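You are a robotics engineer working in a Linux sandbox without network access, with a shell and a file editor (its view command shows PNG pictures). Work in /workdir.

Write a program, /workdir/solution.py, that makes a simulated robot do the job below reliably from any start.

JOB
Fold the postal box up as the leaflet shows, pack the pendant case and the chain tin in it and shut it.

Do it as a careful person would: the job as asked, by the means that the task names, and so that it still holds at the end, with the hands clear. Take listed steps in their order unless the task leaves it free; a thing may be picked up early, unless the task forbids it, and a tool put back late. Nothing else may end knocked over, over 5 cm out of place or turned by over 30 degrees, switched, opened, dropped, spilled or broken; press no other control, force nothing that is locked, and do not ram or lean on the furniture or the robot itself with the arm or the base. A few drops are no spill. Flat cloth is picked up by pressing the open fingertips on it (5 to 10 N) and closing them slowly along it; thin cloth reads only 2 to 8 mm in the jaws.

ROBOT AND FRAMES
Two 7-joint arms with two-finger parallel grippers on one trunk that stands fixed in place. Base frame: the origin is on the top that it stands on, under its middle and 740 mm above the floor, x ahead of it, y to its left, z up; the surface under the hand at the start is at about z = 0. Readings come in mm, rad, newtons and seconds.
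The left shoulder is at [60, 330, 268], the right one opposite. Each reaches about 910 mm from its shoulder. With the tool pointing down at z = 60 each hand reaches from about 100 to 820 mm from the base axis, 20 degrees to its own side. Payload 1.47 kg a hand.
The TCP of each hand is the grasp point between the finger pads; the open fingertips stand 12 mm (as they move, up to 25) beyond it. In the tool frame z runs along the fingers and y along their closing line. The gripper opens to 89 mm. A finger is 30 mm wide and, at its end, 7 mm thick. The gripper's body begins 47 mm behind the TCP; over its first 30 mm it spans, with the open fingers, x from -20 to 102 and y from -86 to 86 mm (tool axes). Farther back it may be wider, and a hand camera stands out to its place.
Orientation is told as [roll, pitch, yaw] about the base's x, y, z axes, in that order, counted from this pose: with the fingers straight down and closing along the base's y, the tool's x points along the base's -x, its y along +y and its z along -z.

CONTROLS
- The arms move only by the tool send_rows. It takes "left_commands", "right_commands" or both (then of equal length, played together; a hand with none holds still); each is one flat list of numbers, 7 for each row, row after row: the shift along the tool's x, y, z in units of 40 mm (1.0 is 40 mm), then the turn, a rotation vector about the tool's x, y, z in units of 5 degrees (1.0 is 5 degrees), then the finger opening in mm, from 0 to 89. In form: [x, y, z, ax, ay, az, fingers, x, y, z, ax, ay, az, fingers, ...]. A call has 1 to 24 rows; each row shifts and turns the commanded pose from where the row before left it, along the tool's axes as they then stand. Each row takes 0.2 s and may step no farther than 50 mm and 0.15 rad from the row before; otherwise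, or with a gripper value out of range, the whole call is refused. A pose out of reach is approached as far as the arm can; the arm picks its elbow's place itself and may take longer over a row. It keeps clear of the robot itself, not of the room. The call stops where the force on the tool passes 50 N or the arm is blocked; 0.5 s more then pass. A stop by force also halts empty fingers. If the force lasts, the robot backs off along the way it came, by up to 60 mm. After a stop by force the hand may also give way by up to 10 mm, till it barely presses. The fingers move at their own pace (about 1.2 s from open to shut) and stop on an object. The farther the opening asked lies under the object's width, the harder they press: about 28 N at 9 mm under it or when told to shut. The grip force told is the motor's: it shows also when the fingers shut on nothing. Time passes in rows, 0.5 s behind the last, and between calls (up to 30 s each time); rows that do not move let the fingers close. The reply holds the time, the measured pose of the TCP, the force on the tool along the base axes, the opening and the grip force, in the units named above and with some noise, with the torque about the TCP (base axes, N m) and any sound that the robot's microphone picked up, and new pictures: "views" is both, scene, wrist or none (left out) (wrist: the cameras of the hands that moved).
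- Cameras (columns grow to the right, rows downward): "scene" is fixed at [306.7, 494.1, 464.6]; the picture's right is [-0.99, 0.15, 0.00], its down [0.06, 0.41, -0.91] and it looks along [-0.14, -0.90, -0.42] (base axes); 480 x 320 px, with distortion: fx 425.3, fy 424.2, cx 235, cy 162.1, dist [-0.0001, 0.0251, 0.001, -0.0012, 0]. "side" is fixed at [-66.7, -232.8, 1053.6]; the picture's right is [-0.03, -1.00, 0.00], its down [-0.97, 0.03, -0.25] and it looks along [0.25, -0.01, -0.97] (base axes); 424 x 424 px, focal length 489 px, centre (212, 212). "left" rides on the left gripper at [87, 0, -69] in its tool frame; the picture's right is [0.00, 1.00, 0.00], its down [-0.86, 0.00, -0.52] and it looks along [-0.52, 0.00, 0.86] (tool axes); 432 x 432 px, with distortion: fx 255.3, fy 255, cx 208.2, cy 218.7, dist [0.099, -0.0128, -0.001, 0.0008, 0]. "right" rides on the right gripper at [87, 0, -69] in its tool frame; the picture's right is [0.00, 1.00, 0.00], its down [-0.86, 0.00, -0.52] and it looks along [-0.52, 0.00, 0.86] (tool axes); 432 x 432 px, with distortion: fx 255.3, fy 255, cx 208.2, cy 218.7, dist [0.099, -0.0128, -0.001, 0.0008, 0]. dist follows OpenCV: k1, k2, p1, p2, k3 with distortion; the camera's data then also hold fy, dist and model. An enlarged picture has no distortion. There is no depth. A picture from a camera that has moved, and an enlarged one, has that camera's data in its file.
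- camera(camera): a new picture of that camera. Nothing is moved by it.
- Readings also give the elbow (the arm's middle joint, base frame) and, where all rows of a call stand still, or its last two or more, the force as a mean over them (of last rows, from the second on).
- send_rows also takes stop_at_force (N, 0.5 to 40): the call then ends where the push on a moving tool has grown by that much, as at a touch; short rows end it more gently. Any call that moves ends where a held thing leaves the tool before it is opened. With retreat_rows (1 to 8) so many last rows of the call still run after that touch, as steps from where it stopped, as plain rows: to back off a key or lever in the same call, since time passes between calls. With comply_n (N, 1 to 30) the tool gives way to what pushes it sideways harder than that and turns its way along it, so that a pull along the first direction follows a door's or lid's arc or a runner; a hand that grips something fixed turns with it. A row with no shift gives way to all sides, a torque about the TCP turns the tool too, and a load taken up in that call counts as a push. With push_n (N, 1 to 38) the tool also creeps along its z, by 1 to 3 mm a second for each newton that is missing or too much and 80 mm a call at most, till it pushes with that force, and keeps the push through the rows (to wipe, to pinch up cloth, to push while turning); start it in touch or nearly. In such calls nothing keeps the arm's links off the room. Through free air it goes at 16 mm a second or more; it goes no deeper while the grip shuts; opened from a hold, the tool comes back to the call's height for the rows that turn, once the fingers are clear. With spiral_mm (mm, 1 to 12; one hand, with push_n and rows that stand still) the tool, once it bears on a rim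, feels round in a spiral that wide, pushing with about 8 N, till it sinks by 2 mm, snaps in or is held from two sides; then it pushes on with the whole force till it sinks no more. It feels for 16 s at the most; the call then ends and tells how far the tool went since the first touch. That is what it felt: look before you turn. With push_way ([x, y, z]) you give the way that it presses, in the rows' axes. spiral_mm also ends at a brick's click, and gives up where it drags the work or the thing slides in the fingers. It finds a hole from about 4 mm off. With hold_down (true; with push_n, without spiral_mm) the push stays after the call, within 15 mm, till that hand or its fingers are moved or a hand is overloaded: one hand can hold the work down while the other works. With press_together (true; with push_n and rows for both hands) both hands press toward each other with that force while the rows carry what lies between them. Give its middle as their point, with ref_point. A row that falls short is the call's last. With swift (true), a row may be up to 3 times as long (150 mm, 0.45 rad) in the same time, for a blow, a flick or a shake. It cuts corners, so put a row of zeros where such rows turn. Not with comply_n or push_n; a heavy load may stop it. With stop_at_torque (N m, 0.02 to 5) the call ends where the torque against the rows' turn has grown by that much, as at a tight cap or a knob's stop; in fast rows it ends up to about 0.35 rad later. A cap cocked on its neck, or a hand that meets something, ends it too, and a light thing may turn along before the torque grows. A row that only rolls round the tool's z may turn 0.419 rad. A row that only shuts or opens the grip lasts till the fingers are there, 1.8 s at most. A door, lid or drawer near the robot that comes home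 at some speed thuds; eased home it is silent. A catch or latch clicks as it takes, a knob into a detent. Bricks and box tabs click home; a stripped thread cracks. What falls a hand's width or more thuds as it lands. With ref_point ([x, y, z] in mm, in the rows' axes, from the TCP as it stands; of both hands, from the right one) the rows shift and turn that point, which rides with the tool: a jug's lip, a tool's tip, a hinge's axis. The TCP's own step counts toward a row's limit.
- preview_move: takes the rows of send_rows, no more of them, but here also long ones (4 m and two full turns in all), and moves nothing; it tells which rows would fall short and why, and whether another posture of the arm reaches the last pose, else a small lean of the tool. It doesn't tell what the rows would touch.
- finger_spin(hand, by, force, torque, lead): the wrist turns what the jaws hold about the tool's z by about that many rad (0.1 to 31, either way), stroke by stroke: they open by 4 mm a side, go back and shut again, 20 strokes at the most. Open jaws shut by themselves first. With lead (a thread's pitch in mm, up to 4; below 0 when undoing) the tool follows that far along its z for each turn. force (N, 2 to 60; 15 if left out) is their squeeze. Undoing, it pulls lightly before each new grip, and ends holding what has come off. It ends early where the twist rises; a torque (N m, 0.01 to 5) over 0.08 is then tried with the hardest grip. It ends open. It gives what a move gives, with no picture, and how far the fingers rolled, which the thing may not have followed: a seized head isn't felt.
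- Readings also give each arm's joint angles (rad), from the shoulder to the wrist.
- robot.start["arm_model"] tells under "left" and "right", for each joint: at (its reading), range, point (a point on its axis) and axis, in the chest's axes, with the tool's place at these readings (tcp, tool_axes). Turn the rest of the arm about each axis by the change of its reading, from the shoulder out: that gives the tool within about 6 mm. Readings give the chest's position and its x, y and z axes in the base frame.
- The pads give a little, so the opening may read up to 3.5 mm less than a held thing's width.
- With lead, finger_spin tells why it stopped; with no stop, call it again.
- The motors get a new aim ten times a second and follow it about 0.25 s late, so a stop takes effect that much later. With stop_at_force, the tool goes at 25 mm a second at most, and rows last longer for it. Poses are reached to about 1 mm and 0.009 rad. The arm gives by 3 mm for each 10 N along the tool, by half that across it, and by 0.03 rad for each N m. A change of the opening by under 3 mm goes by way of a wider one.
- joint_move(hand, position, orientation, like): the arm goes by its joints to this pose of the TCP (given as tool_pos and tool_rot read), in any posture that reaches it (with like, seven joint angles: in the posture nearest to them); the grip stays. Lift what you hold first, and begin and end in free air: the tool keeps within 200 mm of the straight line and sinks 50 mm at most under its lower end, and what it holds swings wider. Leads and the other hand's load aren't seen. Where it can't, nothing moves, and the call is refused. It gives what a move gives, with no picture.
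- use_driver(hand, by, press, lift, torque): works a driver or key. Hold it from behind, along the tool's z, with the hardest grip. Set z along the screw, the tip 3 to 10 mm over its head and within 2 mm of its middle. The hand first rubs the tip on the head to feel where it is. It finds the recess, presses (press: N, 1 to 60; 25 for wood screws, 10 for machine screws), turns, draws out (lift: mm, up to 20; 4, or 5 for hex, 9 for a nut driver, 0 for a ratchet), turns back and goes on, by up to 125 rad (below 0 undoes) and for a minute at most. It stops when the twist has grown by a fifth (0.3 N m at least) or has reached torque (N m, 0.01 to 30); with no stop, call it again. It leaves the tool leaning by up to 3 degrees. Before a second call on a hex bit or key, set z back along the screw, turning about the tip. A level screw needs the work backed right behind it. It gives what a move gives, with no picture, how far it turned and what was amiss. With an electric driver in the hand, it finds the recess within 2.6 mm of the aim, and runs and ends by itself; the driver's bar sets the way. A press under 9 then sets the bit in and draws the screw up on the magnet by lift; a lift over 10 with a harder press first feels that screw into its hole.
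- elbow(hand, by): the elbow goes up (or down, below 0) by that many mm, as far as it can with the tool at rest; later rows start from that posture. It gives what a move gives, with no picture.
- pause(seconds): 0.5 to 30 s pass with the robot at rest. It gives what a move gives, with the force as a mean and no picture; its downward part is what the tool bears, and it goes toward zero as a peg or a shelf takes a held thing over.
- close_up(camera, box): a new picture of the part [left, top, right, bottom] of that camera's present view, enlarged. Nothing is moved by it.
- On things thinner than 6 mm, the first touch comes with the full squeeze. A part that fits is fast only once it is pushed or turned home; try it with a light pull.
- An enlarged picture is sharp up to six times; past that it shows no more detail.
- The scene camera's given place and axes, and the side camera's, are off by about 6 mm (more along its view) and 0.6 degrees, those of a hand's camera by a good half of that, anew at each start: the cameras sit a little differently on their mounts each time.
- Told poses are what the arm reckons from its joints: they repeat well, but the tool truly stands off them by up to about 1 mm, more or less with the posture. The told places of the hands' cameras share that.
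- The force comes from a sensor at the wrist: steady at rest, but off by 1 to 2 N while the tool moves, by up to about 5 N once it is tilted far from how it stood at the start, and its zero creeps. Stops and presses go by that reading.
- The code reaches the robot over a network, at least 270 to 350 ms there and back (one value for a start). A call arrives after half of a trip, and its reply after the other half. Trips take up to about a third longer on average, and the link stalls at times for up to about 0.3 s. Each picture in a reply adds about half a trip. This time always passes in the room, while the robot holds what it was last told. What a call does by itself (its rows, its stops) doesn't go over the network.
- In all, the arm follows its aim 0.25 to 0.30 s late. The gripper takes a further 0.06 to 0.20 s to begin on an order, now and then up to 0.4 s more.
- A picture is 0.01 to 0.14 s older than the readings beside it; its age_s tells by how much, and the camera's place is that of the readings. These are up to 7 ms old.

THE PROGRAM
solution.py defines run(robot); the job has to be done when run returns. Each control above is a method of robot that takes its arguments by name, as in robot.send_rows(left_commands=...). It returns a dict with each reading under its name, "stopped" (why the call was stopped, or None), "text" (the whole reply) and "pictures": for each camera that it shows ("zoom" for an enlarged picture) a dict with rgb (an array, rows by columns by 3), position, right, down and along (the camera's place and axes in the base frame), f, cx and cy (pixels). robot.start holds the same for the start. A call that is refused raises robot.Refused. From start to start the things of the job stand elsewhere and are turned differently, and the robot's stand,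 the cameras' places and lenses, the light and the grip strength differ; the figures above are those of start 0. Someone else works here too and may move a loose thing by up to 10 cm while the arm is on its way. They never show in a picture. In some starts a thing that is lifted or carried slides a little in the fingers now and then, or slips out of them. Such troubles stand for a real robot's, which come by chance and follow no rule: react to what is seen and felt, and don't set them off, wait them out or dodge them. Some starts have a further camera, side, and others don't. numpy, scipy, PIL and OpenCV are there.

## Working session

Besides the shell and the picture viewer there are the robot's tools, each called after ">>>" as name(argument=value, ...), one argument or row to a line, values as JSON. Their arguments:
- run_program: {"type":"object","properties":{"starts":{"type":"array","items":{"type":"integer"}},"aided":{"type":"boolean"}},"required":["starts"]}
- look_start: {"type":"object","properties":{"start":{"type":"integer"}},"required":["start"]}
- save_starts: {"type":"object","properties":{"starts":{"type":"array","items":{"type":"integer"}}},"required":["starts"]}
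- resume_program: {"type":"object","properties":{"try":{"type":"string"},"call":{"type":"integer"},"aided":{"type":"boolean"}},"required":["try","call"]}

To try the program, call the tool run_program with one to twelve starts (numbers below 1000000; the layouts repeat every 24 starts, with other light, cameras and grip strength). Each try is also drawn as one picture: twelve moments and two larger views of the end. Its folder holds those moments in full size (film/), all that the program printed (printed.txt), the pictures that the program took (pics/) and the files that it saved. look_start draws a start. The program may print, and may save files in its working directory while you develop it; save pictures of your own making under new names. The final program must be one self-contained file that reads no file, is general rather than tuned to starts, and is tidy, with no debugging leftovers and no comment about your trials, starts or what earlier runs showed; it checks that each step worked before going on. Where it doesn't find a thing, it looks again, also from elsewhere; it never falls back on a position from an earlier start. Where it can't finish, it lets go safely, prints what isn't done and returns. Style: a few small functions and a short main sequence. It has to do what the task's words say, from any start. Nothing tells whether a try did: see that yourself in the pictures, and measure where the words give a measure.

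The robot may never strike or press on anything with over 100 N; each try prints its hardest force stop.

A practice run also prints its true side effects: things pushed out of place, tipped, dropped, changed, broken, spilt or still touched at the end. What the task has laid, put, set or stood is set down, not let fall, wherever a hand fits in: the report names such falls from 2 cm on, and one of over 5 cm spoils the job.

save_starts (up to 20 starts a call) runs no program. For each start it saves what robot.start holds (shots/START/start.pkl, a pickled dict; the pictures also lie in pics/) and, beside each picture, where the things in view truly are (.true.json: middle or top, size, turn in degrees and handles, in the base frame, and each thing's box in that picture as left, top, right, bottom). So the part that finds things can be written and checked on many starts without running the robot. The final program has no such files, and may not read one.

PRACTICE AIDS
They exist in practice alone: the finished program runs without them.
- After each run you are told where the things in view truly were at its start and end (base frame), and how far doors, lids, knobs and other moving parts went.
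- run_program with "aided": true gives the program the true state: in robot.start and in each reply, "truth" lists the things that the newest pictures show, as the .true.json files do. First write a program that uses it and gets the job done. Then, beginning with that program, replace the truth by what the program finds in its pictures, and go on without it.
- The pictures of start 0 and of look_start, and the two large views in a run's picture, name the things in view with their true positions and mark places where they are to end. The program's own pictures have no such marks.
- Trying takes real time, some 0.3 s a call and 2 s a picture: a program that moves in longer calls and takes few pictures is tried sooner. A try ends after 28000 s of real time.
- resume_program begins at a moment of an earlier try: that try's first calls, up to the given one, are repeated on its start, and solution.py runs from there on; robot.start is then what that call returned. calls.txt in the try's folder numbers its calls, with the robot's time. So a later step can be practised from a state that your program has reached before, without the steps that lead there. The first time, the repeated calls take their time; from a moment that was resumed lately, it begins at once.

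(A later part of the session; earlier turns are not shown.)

```bash
cd /workdir; cat src/7_drive.py src/8_route.py
```

```text
# ---------------------------------------------------------------- driving the arms

Aim = namedtuple("Aim", "tcp axes grip")
MOST_ROWS = 24


def spin_between(start, goal):
    return Rotation.from_matrix(start.axes.T @ goal.axes).as_rotvec(degrees=True)


def spread_out(start, goals, step, swing):
    """One aim for each row, leading through the goals by at most `step` mm and `swing` degrees a row."""
    aims = []
    for goal in goals:
        shift, spin = goal.tcp - start.tcp, spin_between(start, goal)
        count = int(np.ceil(max(np.linalg.norm(shift) / step, np.linalg.norm(spin) / swing, 1) - 1e-6))
        aims += [Aim(start.tcp + shift * part, start.axes @ Rotation.from_rotvec(spin * part, degrees=True).as_matrix(), goal.grip)
                 for part in np.arange(1, count + 1) / count]
        start = goal
    return aims


class Arms:
    """Moves the arms in the base frame, and keeps what they were last told and what they last read."""

    def __init__(self, robot):
        self.robot, self.reading = robot, robot.start
        self.aims = {hand: self.measured(hand) for hand in HANDS}
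        self.carrier = None

    def read(self, hand, what):
        return np.array(self.reading[f"{hand}_{what}"], float)

    def measured(self, hand):
        axes = Rotation.from_euler("xyz", self.read(hand, "tool_rot")).as_matrix() @ TOOL_DOWN
        return Aim(self.read(hand, "tool_pos"), axes, float(np.clip(self.read(hand, "opening"), 0, 89)))

    def pose(self, hand):
        tcp, axes, grip = self.measured(hand)
        return Pose(tcp + axes[:, 2] * tip_length(grip), axes, grip)

    def call(self, control, **arguments):
        """Runs one control and tells why it stopped; after a stop the arms aim at where they are."""
        try:
            self.reading = getattr(self.robot, control)(**arguments)
        except self.robot.Refused as refusal:
            raise Upset(f"a move was refused: {refusal}") from None
        stopped = self.reading["stopped"]
        if stopped:
            self.aims = {hand: self.measured(hand)._replace(grip=self.aims[hand].grip) for hand in HANDS}
        return stopped

    def send(self, rows, **options):
        """Sends one call of aims, equally many for each hand."""
        for hand, aims in rows.items():
            starts, self.aims[hand] = [self.aims[hand]] + aims, aims[-1]
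            options[f"{hand}_commands"] = [float(number) for start, aim in zip(starts, aims) for number in (
                *start.axes.T @ (aim.tcp - start.tcp) / 40, *spin_between(start, aim) / 5, aim.grip * (hand != self.carrier))]
        return self.call("send_rows", views="none", **options)

    def follow(self, ways, step=40, swing=7.5):
        """Leads the hands through their aims. Card that slips out of a loose pinch is no reason to give up."""
        slips = 0
        while ways:
            rows = {hand: spread_out(self.aims[hand], way, step, swing) for hand, way in ways.items()}
            done = min(max(map(len, rows.values())), MOST_ROWS)
            ends = {hand: rows[hand][-1] if hand in rows else self.aims[hand] for hand in HANDS}
            stopped = self.send({hand: (aims + aims[-1:] * done)[:done] for hand, aims in rows.items()})
            ways = {hand: aims[done:] for hand, aims in rows.items() if aims[done:]}
            if stopped:
                slips += 1
                if "held thing" not in stopped or self.carrier or slips > 3:
                    raise Upset(stopped)
                lead = max(rows, key=lambda hand: len(rows[hand]))
                done = 1 + np.argmin([np.linalg.norm(aim.tcp - self.aims[lead].tcp) for aim in rows[lead][:done]])
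                ways = {hand: rows.get(hand, [])[done:] or [ends[hand]] for hand in HANDS}

    def grip(self, hand, opening):
        self.follow({hand: [self.aims[hand]._replace(grip=opening)]})

    def swing(self, hand, tcp, axes, joints):
        """Takes an arm by its joints to a pose in free air."""
        self.aims[hand] = Aim(tcp, axes, self.aims[hand].grip)
        orientation = Rotation.from_matrix(axes @ TOOL_DOWN).as_euler("xyz")
        try:
            stopped = self.call("joint_move", hand=hand, position=tcp.tolist(), orientation=orientation.tolist(), like=joints.tolist())
        except Upset:
            self.aims[hand] = self.measured(hand)._replace(grip=self.aims[hand].grip)
            raise
        if stopped:
            raise Upset(stopped)

    def stand_clear(self):
        """Loosens any pinch and lifts both hands off the work."""
        for hand in sorted(HANDS, key=lambda hand: -self.pose(hand).tip[2]):
            pose = self.pose(hand)
            if pose.tip[2] < HOVER - 25:
                if pose.grip > self.aims[hand].grip + 1.5 and hand != self.carrier:
                    self.grip(hand, min(pose.grip + 25, 89))
                    pose = pose._replace(grip=self.aims[hand].grip)
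                self.follow({hand: [Aim(above(pose).tcp, pose.axes, self.aims[hand].grip)]}, step=12)


class Hand:
    """One hand as the steps use it: in the frame of the box or of a thing."""

    def __init__(self, arms, name, place):
        self.arms, self.name, self.place = arms, name, np.array(place, float)
        self.spin, self.zero = turn(UP, place[2]), np.zeros(3)

    def aim(self, pose, hand):
        pose = pose.seen_from(self.place)
        return Aim(pose.tcp - compliance(hand, self.arms.read(hand, "joint angles")) @ pose.load, pose.axes, pose.grip)

    def move(self, poses, partner=(), **pace):
        """Goes through poses, pressing on as far as their loads bend the arm; the other hand may go along."""
        ways = {self.name: poses, OTHER[self.name]: partner}
        self.arms.follow({hand: [self.aim(pose, hand) for pose in way] for hand, way in ways.items() if way}, **pace)

    def lower(self, pose):
        """Goes to a pose, or till it touches something."""
        aims = spread_out(self.arms.aims[self.name], [self.aim(pose, self.name)], 4, 2)
        self.arms.send({self.name: aims[:MOST_ROWS]}, stop_at_force=4)

    def grip(self, opening):
        if self.arms.carrier == self.name:
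            self.arms.carrier = None
        self.arms.grip(self.name, opening)

    def clasp(self, width):
        """Shuts on a thing of this width, and keeps shut till the next grip."""
        self.grip(0)
        self.check_width(width, 6)
        self.arms.carrier = self.name

    def width(self):
        return self.arms.pose(self.name).grip

    def check_width(self, width, tolerance):
        if abs(self.width() - width) > tolerance:
            raise Upset("the fingers do not hold what they should")

    def check_support(self, least):
        if self.feel()[1][2] < least:
            raise Upset("the fingertip found nothing to press on")

    def check_free(self):
        if np.linalg.norm(self.arms.read(self.name, "force")) > 12:
            raise Upset("a finger came down on something")

    def tare(self):
        self.zero = self.arms.read(self.name, "force")

    def feel(self):
        """Where the fingertips are, and the force that they bear."""
        tip = self.arms.pose(self.name).tip - self.place * [1, 1, 0]
        return tip @ self.spin, (self.arms.read(self.name, "force") - self.zero) @ self.spin

    def press(self, load):
        """Corrects the aim till the tool bears this load, and tells by how much."""
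        start = self.arms.aims[self.name].tcp
        for _ in range(3):
            missing = self.spin @ (load - self.feel()[1])
            if np.linalg.norm(missing) < 1.6 + np.linalg.norm(load) / 14:
                break
            aim, give = self.arms.aims[self.name], compliance(self.name, self.arms.read(self.name, "joint angles"))
            self.arms.follow({self.name: [aim._replace(tcp=aim.tcp - give @ missing)]}, step=4)
        return (self.arms.aims[self.name].tcp - start) @ self.spin

    def wait(self, seconds):
        self.arms.call("pause", seconds=seconds)
# ---------------------------------------------------------------- moves through free air

Sweep = namedtuple("Sweep", "seconds balls gaps")


def crowding(gaps):
    """What it costs, in seconds, to pass things at these gaps."""
    return (np.clip(32 - gaps, 0, None) ** 2 / 300 + 2 * np.clip(6 - gaps, 0, None)).sum()


class Airway:
    """The postures that one arm may stop at: its present one, its goal if any, and high ones round its column."""

    def __init__(self, room, box, hand, joints, grip, goal):
        self.room, self.box, self.hand, self.grip, self.sweeps = room, box, hand, grip, {}
        ends = [joints] + ([] if goal is None else [goal])
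        tools = [link_frames(hand, end)[-1] for end in ends]
        raised = [solve(hand, Pose(tcp + axes[:, 2] * tip_length(0) + UP * height, axes)) for tcp, axes in tools for height in (60, 130)]
        around = [solve(hand, Pose(SHOULDER[hand] * [1, 1, 0] + 265 * heading(a) + UP * 250, tool(a)))[0] for a in range(-90, 91, 30)]
        self.postures = ends + [posture for posture, spare in raised if spare > 0]
        self.postures += [np.r_[posture[:6], end[6]] for posture in around for end in ends]

    def sweep(self, start, end):
        """The time that a move between two postures takes, the room that it sweeps, and its gaps to the room."""
        if (start, end) not in self.sweeps:
            a, b = self.postures[start], self.postures[end]
            joints = np.linspace(a, b, int(np.max(abs(b - a) * [16, 16, 10, 12, 6, 6, 4])) + 1 + (start != end))
            balls, tcp = body(self.hand, joints, self.grip), link_frames(self.hand, joints)[-1][0]
            gaps = np.minimum(self.room.arm_gap(self.hand, balls), gaps_between(balls, self.box).min(axis=(1, 2)))
            direct = np.linalg.norm(tcp - np.linspace(tcp[0], tcp[-1], len(tcp)), axis=1).max() < 140
            direct &= tcp[:, 2].min() > tcp[[0, -1], 2].min() - 25
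            self.sweeps[start, end] = Sweep(self.seconds(start, end) if direct else np.inf, balls, gaps)
        return self.sweeps[start, end]

    def seconds(self, start, end):
        return (start != end) * (1.5 + abs(self.postures[end] - self.postures[start]).max())

    def gaps_to(self, start, end, balls):
        return gaps_between(self.sweep(start, end).balls, balls).min(axis=(1, 2))

    def out_of_the_way(self, bodies):
        """The numbers of the high postures that keep clear of all these bodies."""
        high = np.array([k for k in range(len(self.postures)) if self.sweep(k, k).balls[0][..., 2].min() > 200])
        gaps = np.array([min([self.sweep(k, k).gaps[0] + 25] + [self.gaps_to(k, k, balls)[0] for balls in bodies]) for k in high])
        return high[gaps >= min(45, gaps.max())]


def route(airways, accepted):
    """Moves (hand, number of a posture), one arm at a time, till each arm is in one of its accepted postures."""

    def ahead(state):
        return sum(min(airways[hand].seconds(at, end) for end in accepted[hand]) for hand, at in zip(HANDS, state))

    def toll(hand, start, end, other_at):
        own, other = airways[hand].sweep(start, end), airways[OTHER[hand]].sweep(other_at, other_at)
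        return own.seconds + crowding(np.minimum(own.gaps, airways[hand].gaps_to(start, end, other.balls)))

    queue, settled = [(0.0, 0.0, (0, 0), (), None)], set()
    while queue:
        _, cost, state, moves, untried = heapq.heappop(queue)
        if state in settled:
            continue
        if untried:
            cost += toll(*untried)
            heapq.heappush(queue, (cost + ahead(state), cost, state, moves, ()))
        elif ahead(state) == 0:
            return moves, cost
        else:
            settled.add(state)
            for k, hand in enumerate(HANDS):
                for end in set(range(len(airways[hand].postures))) - {state[k]}:
                    after = state[:k] + (end,) + state[k + 1:]
                    hope = cost + airways[hand].seconds(state[k], end) + ahead(after)
                    heapq.heappush(queue, (hope, cost, after, moves + ((hand, end),), (hand, state[k], end, state[1 - k])))


def travel(arms, room, box, tracks):
    """Brings each hand to the first pose of its track, and a hand without one out of the other's way."""
    airways, accepted = {}, {}
    for hand in HANDS:
        if hand in tracks and hand != arms.carrier and tracks[hand][0].grip < arms.aims[hand].grip - 3:
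            arms.grip(hand, tracks[hand][0].grip)
        goal = solve(hand, tracks[hand][0])[0] if hand in tracks else None
        airways[hand] = Airway(room, (box, np.zeros(len(box))), hand, arms.read(hand, "joint angles"), arms.pose(hand).grip, goal)
        accepted[hand] = [1]
    for hand in set(HANDS) - set(tracks):
        busy = [body(OTHER[hand], solve(OTHER[hand], pose)[0], pose.grip) for pose in tracks.get(OTHER[hand], ())]
        accepted[hand] = airways[hand].out_of_the_way(busy)
    moves, cost = route(airways, accepted)
    if cost > 400:
        raise Upset("there is no free way for the arms")
    for hand, number in moves:
        joints = airways[hand].postures[number]
        goal = (tracks[hand][0].tcp, tracks[hand][0].axes) if hand in tracks and number == 1 else link_frames(hand, joints)[-1]
        arms.swing(hand, *goal, joints)
```

```bash
cd /workdir; cat src/3_see.py; cat tail.py
```

```text
# ---------------------------------------------------------------- pictures

def chroma(rgb):
    """Log of red over green, log of blue over green, and log of green."""
    red, green, blue = np.moveaxis(np.log(cv2.GaussianBlur(rgb, (0, 0), 1.0) + 1), -1, 0)
    return np.stack([red - green, blue - green, green], axis=-1)


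def table_colour(pictures):
    """The colour that one camera gives to the green table."""
    colours = np.vstack([chroma(p["rgb"].astype(np.float32))[::3, ::3].reshape(-1, 3) for p in pictures])
    colours = colours[colours[:, 2] > 3.9]
    greenness = -colours[:, :2].mean(axis=1)
    return np.median(colours[greenness > np.percentile(greenness, 92) - 0.03], axis=0)


class View:
    """A picture without distortion, sorted by colour against the table's green."""

    def __init__(self, camera, picture, table, mount):
        self.camera, self.mount = camera, mount
        self.lens = np.array([[picture["f"], 0, picture["cx"]], [0, picture.get("fy", picture["f"]), picture["cy"]], [0, 0, 1]])
        self.position = np.array(picture["position"], float)
        self.axes = np.stack([picture[key] for key in ("right", "down", "along")], axis=1)
        rgb = cv2.undistort(picture["rgb"].astype(np.float32), self.lens, np.array(picture.get("dist", [0.0] * 5), float))
        red, blue, light = np.moveaxis(chroma(rgb) - [table[0], table[1], 0], -1, 0)
        self.seen = ndimage.binary_erosion(rgb.max(axis=-1) > 0, iterations=3)
        burnt = rgb[..., 0] > 240
        self.table = self.seen & (abs(red) < 0.07) & (abs(blue) < 0.07) & (light > 3.1) & ~burnt
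        light = light - (np.median(light[self.table]) if self.table.sum() > 3000 else table[2])
        self.card = self.seen & (red > 0.11) & ((abs(red - blue - 0.27) < 0.1) & (light > -0.4) | burnt)
        self.wood = self.seen & (abs(red - blue - 0.52) < 0.14) & (light > -0.4)
        self.white = self.seen & (red > 0.06) & (red - blue < 0.2) & (light > 0.35) & ~burnt
        self.black = self.seen & (red > 0.06) & (blue > 0.085) & (light < 0.15)
        self.dark = ndimage.binary_closing(self.black | self.seen & (light < -0.5) & ~self.table, iterations=3)
        self.bright = ndimage.binary_closing(self.seen & (red > 0.06) & (light > 0.1) & ~self.wood, iterations=4)
        self.gaudy = self.seen & (red - blue > 1.0) & (light > -0.5)
        self.grey = self.seen & (light > -0.4) & (blue < 0.09)
        self.warmth = cv2.GaussianBlur(rgb[..., 0] * np.exp(-table[0]) - rgb[..., 1], (0, 0), 0.7).astype(np.float32)

    def placed(self, mount=None):
        """Position and axes of the camera with its mount's error (mm and degrees) taken out."""
        mount = self.mount if mount is None else mount
        return self.position + self.axes @ mount[:3], self.axes @ Rotation.from_rotvec(np.radians(mount[3:])).as_matrix()

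    def project(self, points, mount=None):
        position, axes = self.placed(mount)
        local = (points - position) @ axes
        return local[..., :2] / np.maximum(local[..., 2:], 10) * np.diag(self.lens)[:2] + self.lens[:2, 2]

    def on_level(self, pixels, height):
        """Where the rays through these pixels meet a level plane."""
        position, axes = self.placed()
        rays = np.c_[pixels, np.ones(len(pixels))] @ np.linalg.inv(self.lens).T @ axes.T
        return position + rays * (height - position[2]) / np.minimum(rays[:, 2:], -1e-3)


def sample(image, pixels):
    """The image at these pixels, 0 outside it."""
    pixels = np.clip(pixels, -9, 9999).astype(np.float32)
    return cv2.remap(image.astype(np.float32), pixels[..., 0], pixels[..., 1], cv2.INTER_LINEAR)


def silhouette(view, place, corners):
    mask = np.zeros(view.table.shape, np.uint8)
    for panel in corners:
        cv2.fillPoly(mask, [np.round(view.project(to_base(place, panel)) * 16).astype(np.int32)], 1, shift=4)
    return mask


def outline(view, place, angles):
    """The rim points on the box's outline in a view: their numbers, pixels and outward directions,
    half the card's thickness there in pixels, and the pixels to a mm."""
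    corners, points, directions, normals = shape(angles)
    pixels, ahead, face = (view.project(to_base(place, points + step)) for step in (0, directions, normals * CARD / 2))
    outward = unit(ahead - pixels)[:, ::-1] * [1, -1]
    covered = sample(silhouette(view, place, corners), pixels[:, None] + outward[:, None] * np.c_[[-5, -2.5, 2.5, 5]])
    outward *= np.sign(covered[:, 1] - covered[:, 2])[:, None]
    chosen = np.flatnonzero(abs(covered @ [1, 1, -1, -1]) > 1.7)
    half = abs(((face - pixels) * outward).sum(axis=1))
    scale = view.lens[0, 0] / np.linalg.norm(to_base(place, points) - view.position, axis=1)
    return chosen, pixels[chosen], outward[chosen], half[chosen], scale[chosen]


def find_edges(view, place, angles, reach):
    """Rim points that show against the table: their numbers, the pixels where the card's mid plane
    ends in the picture, and the outward directions there. Looks `reach` mm to either side."""
    chosen, pixels, outward, half, scale = outline(view, place, angles)
    if len(chosen) == 0:
        return chosen, pixels, outward
    steps = np.arange(-int(reach * scale.max()) - 6, int(reach * scale.max()) + 7)
    line = pixels[:, None] + outward[:, None] * (half[:, None] + steps)[..., None]
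    warmth = sample(view.warmth, line)
    fall = warmth[:, 2:-4] - warmth[:, 4:-2]
    allowed = sample(view.card, line)[:, :-6] * sample(view.table, line)[:, 6:] > 0.3
    allowed &= abs(steps[3:-3]) <= reach * scale[:, None] + 1
    best = np.argmax((fall * allowed / (1 + abs(steps[3:-3]) / 20))[:, 1:-1], axis=1) + 1
    before, peak, after = (fall[np.arange(len(best)), best + k] for k in (-1, 0, 1))
    found = allowed[np.arange(len(best)), best] & (peak > 4) & (peak >= np.maximum(before, after))
    offset = steps[best + 3] + 0.5 * (after - before) / np.maximum(2 * peak - before - after, 1e-3)
    return chosen[found], (pixels + outward * offset[:, None])[found], outward[found]


def agreement(views, place, angles):
    """How many points of the box's outline the views bear out, and how many they speak against."""
    good = bad = 0
    for view in views:
        chosen, pixels, outward, half, scale = outline(view, place, angles)
        if len(chosen):
            across = pixels[:, None] + outward[:, None] * (half[:, None] + (2 + 2 * scale[:, None]) * [-1, 1])[..., None]
            card, table = sample(view.card, across) > 0.5, sample(view.table, across) > 0.5
            good, bad = good + (card[:, 0] & table[:, 1]).sum(), bad + (table[:, 0] | card.all(axis=1)).sum()
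    return good, bad


def gauge(views, place, angles, names):
    """The angles, with those of some folds changed so that the least table lies inside the box's outline
    and the least card outside it."""

    def misfit(trial):
        corners = shape({**angles, **trial}, 300)[0]
        change = sum(abs(angle - angles.get(name, 0)) for name, angle in trial.items())
        return 6 * change + sum(np.where(silhouette(view, place, corners), view.table, view.card).sum() for view in views)

    choices = [[angles.get(name, 0), *range(-70 if "ear" in name else 0, 101, 10)] for name in names]
    return {**angles, **min((dict(zip(names, values)) for values in product(*choices)), key=misfit)}


class Tracker:
    """Fits the box to the hand cameras' views, and learns the errors of their mounts on the way."""

    def __init__(self):
        self.mounts = np.zeros(12)
        self.certainty = np.diag(np.tile([2.2, 2.2, 5.0, 0.3, 0.3, 0.3], 2) ** -2.0)

    def mount(self, camera):
        return self.mounts.reshape(2, 6)[HANDS.index(camera)] if camera in HANDS else np.zeros(6)

    @staticmethod
    def residuals(state, angles, loose, views, edges):
        points = to_base(state[12:15], shape({**angles, **dict(zip(loose, state[15:]))})[1])
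        mounts = dict(zip(HANDS, state[:12].reshape(2, 6)))
        return np.concatenate([((view.project(points[chosen], mounts[view.camera]) - pixels) * outward).sum(axis=1)
                               for view, (chosen, pixels, outward) in zip(views, edges)])

    def fit(self, views, place, angles, loose=(), reaches=(16, 10, 6, 3, 3), learn=False):
        """The place, the angles (those in `loose` may change) and how far off the place may be."""
        prior = np.r_[self.mounts, place, [angles.get(name, 0.0) for name in loose]]
        weight = np.diag(np.r_[np.zeros(12), np.r_[40, 40, 15, [12.0] * len(loose)] ** -2.0])
        weight[:12, :12] = self.certainty
        state = prior.copy()
        for reach in reaches:
            now = {**angles, **dict(zip(loose, state[15:]))}
            for view in views:
                view.mount = state[:12].reshape(2, 6)[HANDS.index(view.camera)].copy()
            edges = [find_edges(view, state[12:15], now, reach) for view in views]
            errors = self.residuals(state, angles, loose, views, edges)
            slopes = np.array([self.residuals(state + 0.1 * step, angles, loose, views, edges) - errors
                               for step in np.eye(len(state))]).T / 0.1
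            change = np.zeros(len(state))
            for width in (reach, reach / 2, reach / 4):
                trust = 0.15 / (1 + ((errors + slopes @ change) / width) ** 2) ** 2
                total = weight + slopes.T * trust @ slopes
                change = np.linalg.solve(total, weight @ (prior - state) - slopes.T * trust @ errors)
            state += change
        spread = np.linalg.inv(total)
        if learn:
            self.mounts[:], self.certainty = state[:12], np.linalg.inv(spread[:12, :12])
        doubt = np.sqrt(np.diag(spread)[12:15] @ [1, 1, 4])
        return state[12:15], {**angles, **dict(zip(loose, state[15:]))}, doubt
# ======== development tail ========
import pickle,os,sys,glob,time,traceback,zlib
np.set_printoptions(precision=1,suppress=True,linewidth=200)
class Spy:
    def __init__(s,robot):
        s._r=robot; s.Refused=robot.Refused; s.start=robot.start; s.n=0; s.t=robot.start.get('t',0); s.truth={}; s.f=open('log.txt','w'); s.looks=open('looks.pkl','wb'); s.aided='truth' in robot.start; s.job=None; s.shots=[]
    def say(s,*a): print(f'#{s.n} t{s.t:.0f}',*a,file=s.f,flush=True)
    def __getattr__(s,name):
        def call(**kw):
            s.n+=1
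            try: r=getattr(s._r,name)(**kw)
            except s._r.Refused as e: s.say('REFUSED',name,str(e)[:200]); raise
            s.t=r.get('t',s.t)
            if name=='camera':
                for t in r.get('truth',[]): s.truth[t['name'].replace('postal box ','')]=t
                return r
            s.truth={}; o=[]
            pl=s.job.sight.place if s.job.sight.place is not None else np.zeros(3); B=turn(UP,pl[2])
            for h in HANDS:
                if h+'_commands' in kw or kw.get('hand')==h or np.linalg.norm(r[h+'_force'])>6:
                    R=Rotation.from_euler('xyz',r[h+'_tool_rot']).as_matrix()@TOOL_DOWN; g=r[h+'_opening']
                    e=np.linalg.norm(np.array(r[h+'_tool_pos'])-s.job.arms.aims[h].tcp)
                    o.append(f"{h[0]} {(r[h+'_tool_pos']+R[:,2]*tip_length(g)-pl*[1,1,0])@B} F{r[h+'_force']@B} g{g} e{e:.0f}"+(f" q3={r[h+'_joint angles'][2]:.1f}" if abs(r[h+'_joint angles'][2])>.25 else ''))
            s.say('  ',name[:2],*o,('STOP '+r['stopped'][:110]) if r['stopped'] else '',('HEARD '+str(r['heard'])) if r.get('heard') else '')
            if name=='send_rows' and s.aided and s.__dict__.get('acting') in TRACE:
                T={}
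                for c in ('scene','left','right'):
                    for t in s._r.camera(camera=c).get('truth',[]): T[t['name'].replace('postal box ','')]=t
                A=true_state(T)[1]; s.say('      TR',*[f'{short(k)}={A[k]:.0f}' for k in TRACE[s.acting] if k in A])
            return r
        return call
def true_state(T):
    A={('flap' if k=='lid flap' else k.replace('lid wing','wing')):t['now'] for k,t in T.items() if 'now' in t}
    K={'postal box':(0,0),'left side':(-86.5,0),'right side':(86.5,0),'back wall':(0,71.6),'front wall':(0,-71.6)}
    if abs(A.get('back wall',9))<3: K['lid']=(0,122.6)
    a=np.array([K[n] for n in K if n in T]); w=np.array([T[n].get('pivot',T[n].get('centre'))[:2] for n in K if n in T])
    if len(a)<3: return (np.r_[T['postal box']['centre'][:2],T['postal box']['yaw']] if 'postal box' in T else np.full(3,np.nan)),A
    a0,w0=a-a.mean(0),w-w.mean(0); y=np.degrees(np.arctan2((a0[:,0]*w0[:,1]-a0[:,1]*w0[:,0]).sum(),(a0*w0).sum()))
    return np.r_[w.mean(0)-turn(UP,y)[:2,:2]@a.mean(0),y],A
def short(k): return ''.join(w[0] for w in k.split()) if ' ' in k else k
def wrap(cls,name):
    def deco(f):
        old=getattr(cls,name); setattr(cls,name,lambda s,*a,**k:f(old,s,*a,**k))
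    return deco
@wrap(View,'__init__')
def _(old,s,camera,picture,table,mount):
    old(s,camera,picture,table,mount); s.raw=(camera,{**{k:v for k,v in picture.items() if k!='rgb'},'png':cv2.imencode('.png',picture['rgb'])[1]},table)
@wrap(Sight,'recognise')
def _(old,s,views,guesses,unsure=None):
    r=s.arms.robot; before=(dict(s.angles),s.tracker.mounts.copy(),s.tracker.certainty.copy()); ok=old(s,views,guesses,unsure)
    if r.aided and unsure: r.camera(camera='scene')
    tp,A=true_state(r.truth); e=(s.place-tp) if ok else np.full(3,np.nan); e[2]=(e[2]+180)%360-180
    pickle.dump(dict(n=r.n,raw=[v.raw for v in views],guesses=guesses,unsure=unsure,before=before,ok=ok,place=s.place,angles=s.angles,true=(tp,A),T=r.truth),r.looks); r.looks.flush()
    r.say('LOOK',len(views),'ok' if ok else 'FAIL',s.place,'err',e@turn(UP,tp[2]) if r.aided else '','agree',*(agreement(views,s.place,s.angles) if ok else ()),
          ' '.join(f"{short(k)}={s.angles.get(k,0):.0f}/{A.get(k,np.nan):.0f}" for k in PANELS if unsure and (k in unsure or abs(A.get(k,s.angles.get(k,0))-s.angles.get(k,0))>10)))
    return ok
@wrap(Sight,'spot_things')
def _(old,s,views,things=THINGS):
    r=s.arms.robot; p=old(s,views,things)
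    pickle.dump(dict(n=r.n,raw=[v.raw for v in views],things=[t.name for t in things],T=r.truth,found=p),r.looks); r.looks.flush()
    r.say('SPOT',*[(t.name,s.things.get(t.name),r.truth.get(t.name,{}).get('centre'),r.truth.get(t.name,{}).get('yaw')) for t in things],'last',p); return p
@wrap(Job,'act')
def _(old,s,act,option,hand,place):
    s.arms.robot.say('ACT',getattr(act,'func',act).__name__,{k:v for k,v in getattr(act,'keywords',{}).items()},hand,{k:(v[-1] if k=='places' else v.tip if k=='pose' else v) for k,v in option.items()})
    s.arms.robot.acting=getattr(act,'func',act).__name__
    try: old(s,act,option,hand,place)
    finally: s.arms.robot.acting=None
@wrap(Job,'advance')
def _(old,s):
    r=s.arms.robot; g=s.sight; r.say('SNAP',[x.name for x in s.stages[0]])
    if s.stages[0][0].name in STOP_AT: raise Failure('dev stop')
    if not os.path.exists('room.pkl'): pickle.dump(g.room.__dict__,open('room.pkl','wb'))
    pickle.dump(dict(sight={k:v for k,v in g.__dict__.items() if k not in('arms','tracker','room')},tracker=g.tracker.__dict__,stages=[[x.name for x in st] for st in s.stages],
                     aims={h:tuple(a) for h,a in s.arms.aims.items()},reading={k:v for k,v in s.arms.reading.items() if k!='pictures'}),open(f'snap{r.n}.pkl','wb'))
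    try: old(s)
    except (Upset,Failure) as e:
        r.say('!!',type(e).__name__,e); r.ups=r.__dict__.get('ups',0)+(not isinstance(e,Moved))
        if r.ups>=MAX_UPSETS: raise Failure('dev limit')
        raise
@wrap(Job,'__init__')
def _(old,s,robot): old(s,robot); robot.job=s
@wrap(Sight,'survey')
def _(old,s):
    r=s.arms.robot
    if r.start.get('t',1)==0: return old(s)
    folder,n=open('/workdir/resume.txt').read().split(); folder=glob.glob(f'/workdir/runs/{folder}*')[0]
    d=pickle.load(open(f'{folder}/snap{n}.pkl','rb')); s.__dict__.update(d['sight']); s.tracker.__dict__.update(d['tracker']); r.n=int(n)
    s.room=Room.__new__(Room); s.room.__dict__.update(pickle.load(open(f'{folder}/room.pkl','rb')))
    s.arms.aims={h:Aim(*a) for h,a in d['aims'].items()}; s.arms.reading=d['reading']
    by={x.name:x for st in STAGES for x in st}; r.job.stages=[[by[k] for k in st] for st in d['stages']]
MAX_UPSETS=5
TRACE={}
STOP_AT=()
_run=run
def run(robot):
    spy=Spy(robot)
    try: _run(spy)
    except Exception: spy.say(traceback.format_exc()); print('CRASH')
    if spy.aided:
        for c in spy.start['pictures'] if 0 else ('scene','left','right'): spy.camera(camera=c)
        spy.say('END',*true_state(spy.truth))
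```

```bash
cd /workdir; for r in 038_start5 038_start13 038_start16 038_start18 038_start22 038_start23; do echo == $r; grep -n -B3 -A0 -E '!!|REFUSED|STOP' runs/$r/log.txt | sed -e 's/array//g' -e 's/  */ /g' | cut -c1-200; done; grep -h -A1 "joint_move" runs/038_start2/calls.txt | grep -i -B1 -A1 refus | head; sed -n 415,421p runs/038_start2/calls.txt | cut -c1-400
```

```text
== 038_start5
375-#391 t766 se l [-134.1 -344.2 18.5] F[ 0.4 -0.8 0.4] g77.6 e0 
376-#392 t767 se l [-133.9 -344. 22.2] F[ 0.2 -0.4 0.5] g77.6 e0 
377-#393 t770 se l [-134. -343.9 16.3] F[ 0.3 -0.5 0.6] g54.0 e0 
378:#394 t772 se l [-133.9 -343.4 77.4] F[ 0.1 -1. 0. ] g0.0 e1 STOP stopped in row 5 (left hand): the held thing left the tool; the commanded pose is now the measured one 
379:#394 t772 !! Upset stopped in row 5 (left hand): the held thing left the tool; the commanded pose is now the measured one
--
400-#416 t804 ACT set_down {'spot': (38, 2), 'floor': 3.0} right {'width': 54, 'lean': -15, 'camera': 0}
401-#417 t806 se r [37.4 2.1 85.2] F[ 0.1 0.1 -0.2] g55.2 e1 
402-#418 t807 se r [37.9 2.3 33.1] F[ 0.1 0.4 -0.2] g55.2 e0 
403:#419 t810 se r [37.6 2.1 14.2] F[0. 0. 0.9] g55.2 e9 STOP stopped in row 7 (right hand): the force on the tool changed by as much as was asked; the commanded pose now l 
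--
430-#447 t848 ACT set_down {'spot': (-38, 2), 'floor': 3.0} left {'width': 49, 'lean': 0, 'camera': 0}
431-#448 t850 se l [-37.7 2.2 84.8] F[ 0.2 -0.5 -0.2] g47.9 e0 
432-#449 t852 se l [-37.8 2.3 28.8] F[ 0.2 -0.8 0. ] g47.9 e0 
433:#450 t854 se l [-37.9 2.4 6.8] F[-0.2 -0.6 0.6] g47.9 e6 STOP stopped in row 7 (left hand): the force on the tool changed by as much as was asked; the commanded pose now li 
--
456-#473 t900 se l [-0.3 42.3 55.9] F[-0.4 3.4 2.2] g80.4 e1 q3=0.6 r [ -0.3 -69.6 69.9] F[-0.1 -4.1 1. ] g0.0 e1 
457-#474 t901 se l [ 0.1 39.9 54.1] F[-0.2 2.9 3.1] g80.4 e1 q3=0.7 r [ 0.2 -71. 62.9] F[ 1.6 -4. -0.1] g0.0 e1 
458-#475 t902 se l [-0.2 37.9 51.3] F[0.2 3.7 3.9] g81.2 e1 q3=0.7 r [ -1. -74.7 62.7] F[ 0.4 -4.5 0. ] g0.0 e3 
459:#476 t904 se l [-0.3 36.8 49.9] F[0.2 0.2 1. ] g79.5 e1 q3=0.7 r [ 0.6 -78.4 64.3] F[ 0.4 -0.8 0.1] g0.0 e17 STOP stopped in row 4 (left hand): the held thing left the tool; the commanded pose is 
== 038_start13
410-#433 t833 jo l [-118.1 -398.5 109. ] F[ 0.9 1. -0.8] g0.0 e0 
411-#434 t835 se l [-120.2 -399.7 115.2] F[ 1.1 1.1 -0.6] g72.8 e0 
412-#436 t835 SPOT ('chain tin', ([148., 452., 0.]), [151.0, 452.0, 18.0], -36.0) last [148. 452. 0.]
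413:#436 t835 !! Moved the chain tin has been moved
--
428-#451 t858 ACT set_down {'spot': (-38, 2), 'floor': 3.0} left {'width': 49, 'lean': -28, 'camera': 0}
429-#452 t860 se l [-37.5 2.6 84.6] F[ 0.9 1.2 -1. ] g47.7 e1 
430-#453 t862 se l [-37.9 2. 36.1] F[ 0.8 1.4 -0.9] g47.7 e0 
431:#454 t864 se l [-38.1 1.9 15.7] F[0.9 1.1 0.4] g47.7 e8 STOP stopped in row 7 (left hand): the force on the tool changed by as much as was asked; the commanded pose now li 
--
448-#471 t892 ACT set_down {'spot': (38, 2), 'floor': 3.0} left {'width': 54, 'lean': -15, 'camera': 0}
449-#472 t894 se l [38. 2.3 85.1] F[ 1. 1.3 -0.8] g55.2 e0 
450-#473 t896 se l [37.9 2. 32.6] F[ 0.7 1.2 -1.2] g55.2 e1 
451:#474 t898 se l [38.5 2. 14.3] F[ 0.5 0.8 -0.1] g55.2 e9 STOP stopped in row 7 (left hand): the force on the tool changed by as much as was asked; the commanded pose now li 
--
486-#509 t974 se l [ 0.1 -69.4 70.2] F[ 1. -2.9 0.3] g0.0 e0 q3=-0.3 r [-0.1 41.8 56.1] F[0.2 3.3 0.5] g80.3 e1 
487-#510 t975 se l [ -0.6 -70.8 62.4] F[-0.1 -3.2 -0.7] g0.0 e1 q3=-0.3 r [ 0. 40. 53.9] F[-0.2 3.5 2.7] g80.3 e2 
488-#511 t976 se l [ -0.5 -74. 62.6] F[ 1.2 -3.4 -0.7] g0.0 e2 q3=-0.3 r [-0.2 38.2 51.7] F[0.1 3. 4.2] g81.2 e3 
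489:#512 t978 se l [ 0.1 -79. 64.4] F[ 0.8 0.1 -0.9] g0.0 e16 q3=-0.3 r [ 0.5 36.8 50.5] F[ 0.1 -0.3 1.3] g80.0 e1 STOP stopped in row 3 (right hand): the held thing left the tool; the commanded pose 
== 038_start16
277-#294 t542 SNAP ['inner wall']
278-#295 t546 se l [ 1.1 -126.4 142.9] F[-0.7 0.1 0.2] g49.9 e0 
279-#296 t548 jo r [ 0.2 36. 115. ] F[-0.3 0.9 0.3] g0.0 e0 
280:#297 t548 REFUSED joint_move it found no way there; nothing moved
281:#297 t548 !! Upset a move was refused: it found no way there; nothing moved
--
466-#488 t936 ACT set_down {'spot': (38, 2), 'floor': 3.0} left {'width': 54, 'lean': 0, 'camera': 180}
467-#489 t938 se l [38.5 2.1 84.8] F[-0.4 -0.2 0.3] g55.2 e1 
468-#490 t940 se l [38.5 2.3 29.5] F[-0.3 -0.1 0. ] g55.2 e1 
469:#491 t942 se l [38.4 2.2 11. ] F[-0.8 0.4 1.4] g55.2 e10 STOP stopped in row 7 (left hand): the force on the tool changed by as much as was asked; the commanded pose now li 
--
491-#514 t976 ACT set_down {'spot': (-38, 2), 'floor': 3.0} left {'width': 49, 'lean': 0, 'camera': 0}
492-#515 t979 se l [-38. 2.1 85.1] F[-0.4 0. 0.1] g48.0 e0 
493-#516 t981 se l [-37.7 2.4 28.8] F[-0.1 0. 0.1] g48.0 e1 
494:#517 t983 se l [-38. 2.2 9.9] F[-0.6 0.1 1.1] g48.0 e9 STOP stopped in row 7 (left hand): the force on the tool changed by as much as was asked; the commanded pose now li 
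--
517-#540 t1030 se l [-0.7 42.1 56.6] F[-0.2 3.7 0.4] g80.9 e1 q3=0.5 r [ 0.2 -69.5 70.3] F[-0. -3.5 1.3] g0.0 e1 
518-#541 t1031 se l [ 0.5 39.9 54.5] F[-2. 3.7 4.1] g80.9 e2 q3=0.5 r [ 0.7 -70.7 63. ] F[ 1. -3.3 0.2] g0.0 e1 
519-#542 t1032 se l [ 0.1 38.1 51.9] F[-0.3 3.8 4.3] g81.1 e2 q3=0.6 r [ -0.1 -74.3 62.2] F[-0.2 -4.1 0.1] g0.0 e3 
520:#543 t1034 se l [ 0.1 36.6 50.8] F[0.2 0.4 1.4] g79.9 e2 q3=0.6 r [ 0.2 -78.2 64.7] F[-0.1 -0.5 0.3] g0.0 e17 STOP stopped in row 4 (left hand): the held thing left the tool; the commanded pose is
== 038_start18
418-#438 t897 ACT set_down {'spot': (38, 2), 'floor': 3.0} left {'width': 54, 'lean': 0, 'camera': 180}
419-#439 t900 se l [38.2 1.4 84.7] F[-0.3 0. -0.1] g53.9 e1 
420-#440 t901 se l [37.8 2.3 29.1] F[-0.1 0.1 0. ] g53.9 e0 
421:#441 t904 se l [38.2 2.1 10.8] F[-0.5 0.6 1.5] g53.9 e10 STOP stopped in row 7 (left hand): the force on the tool changed by as much as was asked; the commanded pose now li 
--
437-#458 t932 se l [-137.9 -240. 18.1] F[-0.3 0. 0.7] g72.8 e0 
438-#459 t933 se l [-138. -240.2 21.1] F[-0.3 0.2 0.4] g72.8 e0 
439-#460 t935 se l [-138. -240.2 16. ] F[-0.4 0.3 0.6] g48.0 e0 
440:#461 t938 se l [-138.4 -239.8 78.9] F[-0.3 0.1 0.4] g0.0 e1 STOP stopped in row 5 (left hand): the held thing left the tool; the commanded pose is now the measured one 
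441:#461 t938 !! Upset stopped in row 5 (left hand): the held thing left the tool; the commanded pose is now the measured one
--
467-#489 t984 ACT set_down {'spot': (-38, 2), 'floor': 3.0} right {'width': 49, 'lean': 0, 'camera': 0}
468-#490 t986 se r [-38.2 1.6 85.2] F[ 0.3 -0.4 -0.7] g48.0 e1 
469-#491 t988 se r [-37.8 1.8 29.2] F[ 0.1 -0.5 -0.5] g48.0 e0 
470:#492 t990 se r [-37.4 2.3 10.6] F[ 0.4 -0.5 0.1] g48.0 e10 STOP stopped in row 7 (right hand): the force on the tool changed by as much as was asked; the commanded pose now l 
--
492-#514 t1038 se l [ 0.2 42. 56.2] F[ 0.7 4.6 -0.3] g80.7 e1 q3=0.5 r [ -0.7 -69.9 70.4] F[ 0.2 -3.5 0.5] g0.0 e1 
493-#515 t1039 se l [ 0.6 39.9 54.4] F[1.3 4.8 1.6] g80.7 e1 q3=0.5 r [ -0.4 -70.7 62.7] F[ 0.7 -3.6 -0.2] g0.0 e1 
494-#516 t1040 se l [ 0.8 38.2 51.9] F[1.9 4.3 2. ] g81.2 e2 q3=0.6 r [ -1. -74.1 63.3] F[-0.3 -3.8 -0.3] g0.0 e2 
495:#517 t1042 se l [ 0.6 36.7 50.5] F[ 1.1 0.7 -0.5] g80.1 e2 q3=0.6 r [ -1.5 -77.8 64.2] F[-0. -0.6 -0.2] g0.0 e17 STOP stopped in row 4 (left hand): the held thing left the tool; the commanded pose
== 038_start22
194-#204 t411 se l [ -0.5 -126.6 143.4] F[ 0.2 0.5 -0.4] g49.9 e1 
195-#205 t414 jo r [-390.8 254.1 250.2] F[-0.5 0.3 0. ] g0.0 e1 
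196-#206 t415 jo l [ -0.2 -206.9 150. ] F[ 0.1 0.4 -0.1] g49.9 e1 
197:#207 t415 REFUSED joint_move it found no way there; nothing moved
198:#207 t415 !! Upset a move was refused: it found no way there; nothing moved
--
367-#382 t749 ACT set_down {'spot': (-38, 2), 'floor': 3.0} left {'width': 49, 'lean': 0, 'camera': 0}
368-#383 t751 se l [-37.6 1.8 85.2] F[ 0.1 -0.3 -0.4] g48.0 e1 
369-#384 t753 se l [-38.1 2.4 28.6] F[ 0. 0.1 -0.3] g48.0 e0 
370:#385 t755 se l [-37.8 1.9 10. ] F[-0.3 -0.1 0.6] g48.0 e9 STOP stopped in row 7 (left hand): the force on the tool changed by as much as was asked; the commanded pose now li 
--
390-#405 t789 ACT set_down {'spot': (38, 2), 'floor': 3.0} left {'width': 54, 'lean': -15, 'camera': 0}
391-#406 t791 se l [38.2 2.2 85.1] F[ 0.3 0.1 -0.4] g56.9 e1 
392-#407 t793 se l [38.1 2.2 33.5] F[ 0.2 -0. -0.5] g56.9 e0 
393:#408 t795 se l [38. 1.7 14.2] F[-0.1 0.1 0.5] g56.9 e9 STOP stopped in row 7 (left hand): the force on the tool changed by as much as was asked; the commanded pose now li 
--
429-#444 t881 se l [-0.3 41.7 56.1] F[-0.3 3.8 0.6] g80.7 e1 q3=0.6 r [ -0.1 -69.6 70. ] F[-0.1 -4.1 0.1] g0.0 e1 
430-#445 t882 se l [ 0.1 39.1 54.1] F[-0.5 3.3 2.8] g80.7 e1 q3=0.6 r [ 0.1 -71.7 63.1] F[-0. -3.7 -0.8] g0.0 e2 
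431-#446 t884 se l [ 0.5 37.7 51.4] F[-0.8 5. 5.6] g80.7 e2 q3=0.7 r [ -0.5 -74.5 63.1] F[-0.2 -4.3 -1.1] g0.0 e2 
432:#447 t886 se l [-0.4 38.5 52.9] F[0.2 0.2 0.3] g88.9 e1 q3=0.7 r [ -0.3 -77.7 65.6] F[-0.3 -0.8 -0.8] g0.0 e17 STOP stopped in row 3 (left hand): the held thing left the tool; the commanded pose i
== 038_start23
367-#385 t760 se l [-337.7 225.5 20.2] F[-0. -0.4 -0.2] g72.8 e1 
368-#386 t762 se l [-337.8 225.3 15.7] F[ 0.1 -0.4 0.2] g48.0 e0 
369-#387 t763 se l [-337.9 225.4 79.5] F[-0. -0.3 -0.5] g48.0 e0 
370:#388 t766 jo l [-37.7 2. 83.5] F[-0. -0.3 -0.1] g0.0 e0 STOP stopped (left hand): the held thing left the tool; the commanded pose is now the measured one HEARD thud
371:#388 t766 !! Upset stopped (left hand): the held thing left the tool; the commanded pose is now the measured one
--
387-#407 t795 jo r [ 0.5 -0.2 239.6] F[ 1. 0.2 -0.6] g80.0 e1 
388-#408 t796 se r [ -0.2 0.1 239.8] F[ 0.9 0.2 -0.6] g80.0 e0 
389-#410 t796 SPOT ('chain tin', ([372., -32., 0.]), [374.0, -35.0, 9.0], 105.0) last [372. -32. 0.]
390:#410 t796 !! Moved the chain tin has been moved
--
414-#435 t834 ACT set_down {'spot': (-38, 2), 'floor': 3.0} right {'width': 49, 'lean': 0, 'camera': 0}
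415-#436 t836 se r [-38.1 2.6 84.7] F[ 1. 0.2 -0.9] g48.4 e1 
416-#437 t838 se r [-38.2 1.8 29.4] F[ 0.9 0.4 -1.1] g48.4 e1 
417:#438 t840 se r [-38.4 2. 9.6] F[ 1.3 0. -0.4] g48.4 e9 STOP stopped in row 6 (right hand): the force on the tool changed by as much as was asked; the commanded pose now l 
--
436-#457 t868 ACT set_down {'spot': (38, 2), 'floor': 3.0} left {'width': 54, 'lean': 0, 'camera': 0}
437-#458 t871 se l [38. 2.6 85. ] F[-0.1 -0.3 -0.3] g55.6 e1 
438-#459 t873 se l [38.4 2.1 29.1] F[-0.2 -0.2 -0.4] g55.6 e0 
439:#460 t875 se l [38.8 2. 10.8] F[0.1 0.3 1.1] g55.2 e10 STOP stopped in row 6 (left hand): the force on the tool changed by as much as was asked; the commanded pose now li 
--
477-#498 t961 se l [ 0. -69.8 69.9] F[-0.8 -3.9 0.8] g0.0 e1 r [ 0.7 41.3 55.8] F[ 2. 2.8 -1.6] g80.8 e1 q3=0.4 
478-#499 t962 se l [ -0.2 -71.3 62.7] F[-0.9 -3.7 0.4] g0.0 e1 r [-0.3 39.4 53.4] F[0.8 3. 0.7] g80.4 e1 q3=0.5 
479-#500 t964 se l [ 0.2 -74.7 62.1] F[-0.5 -4.2 -0.5] g0.0 e3 r [ 0.1 37.3 51.2] F[0.5 3.3 1.7] g81.2 e1 q3=0.5 
480:#501 t965 se l [ 0.7 -79.8 64.2] F[-0.7 -0.7 -0.4] g0.0 e15 r [ 0.5 36.6 49.8] F[ 1.3 -0.9 -0.5] g80.0 e1 q3=0.5 STOP stopped in row 4 (right hand): the held thing left the tool; the commanded pos
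415 859.7 s send_rows
416 862.1 s send_rows
417 864.1 s send_rows
418 866.0 s send_rows
419 867.2 s joint_move
420 868.3 s send_rows
421 870.1 s send_rows
```

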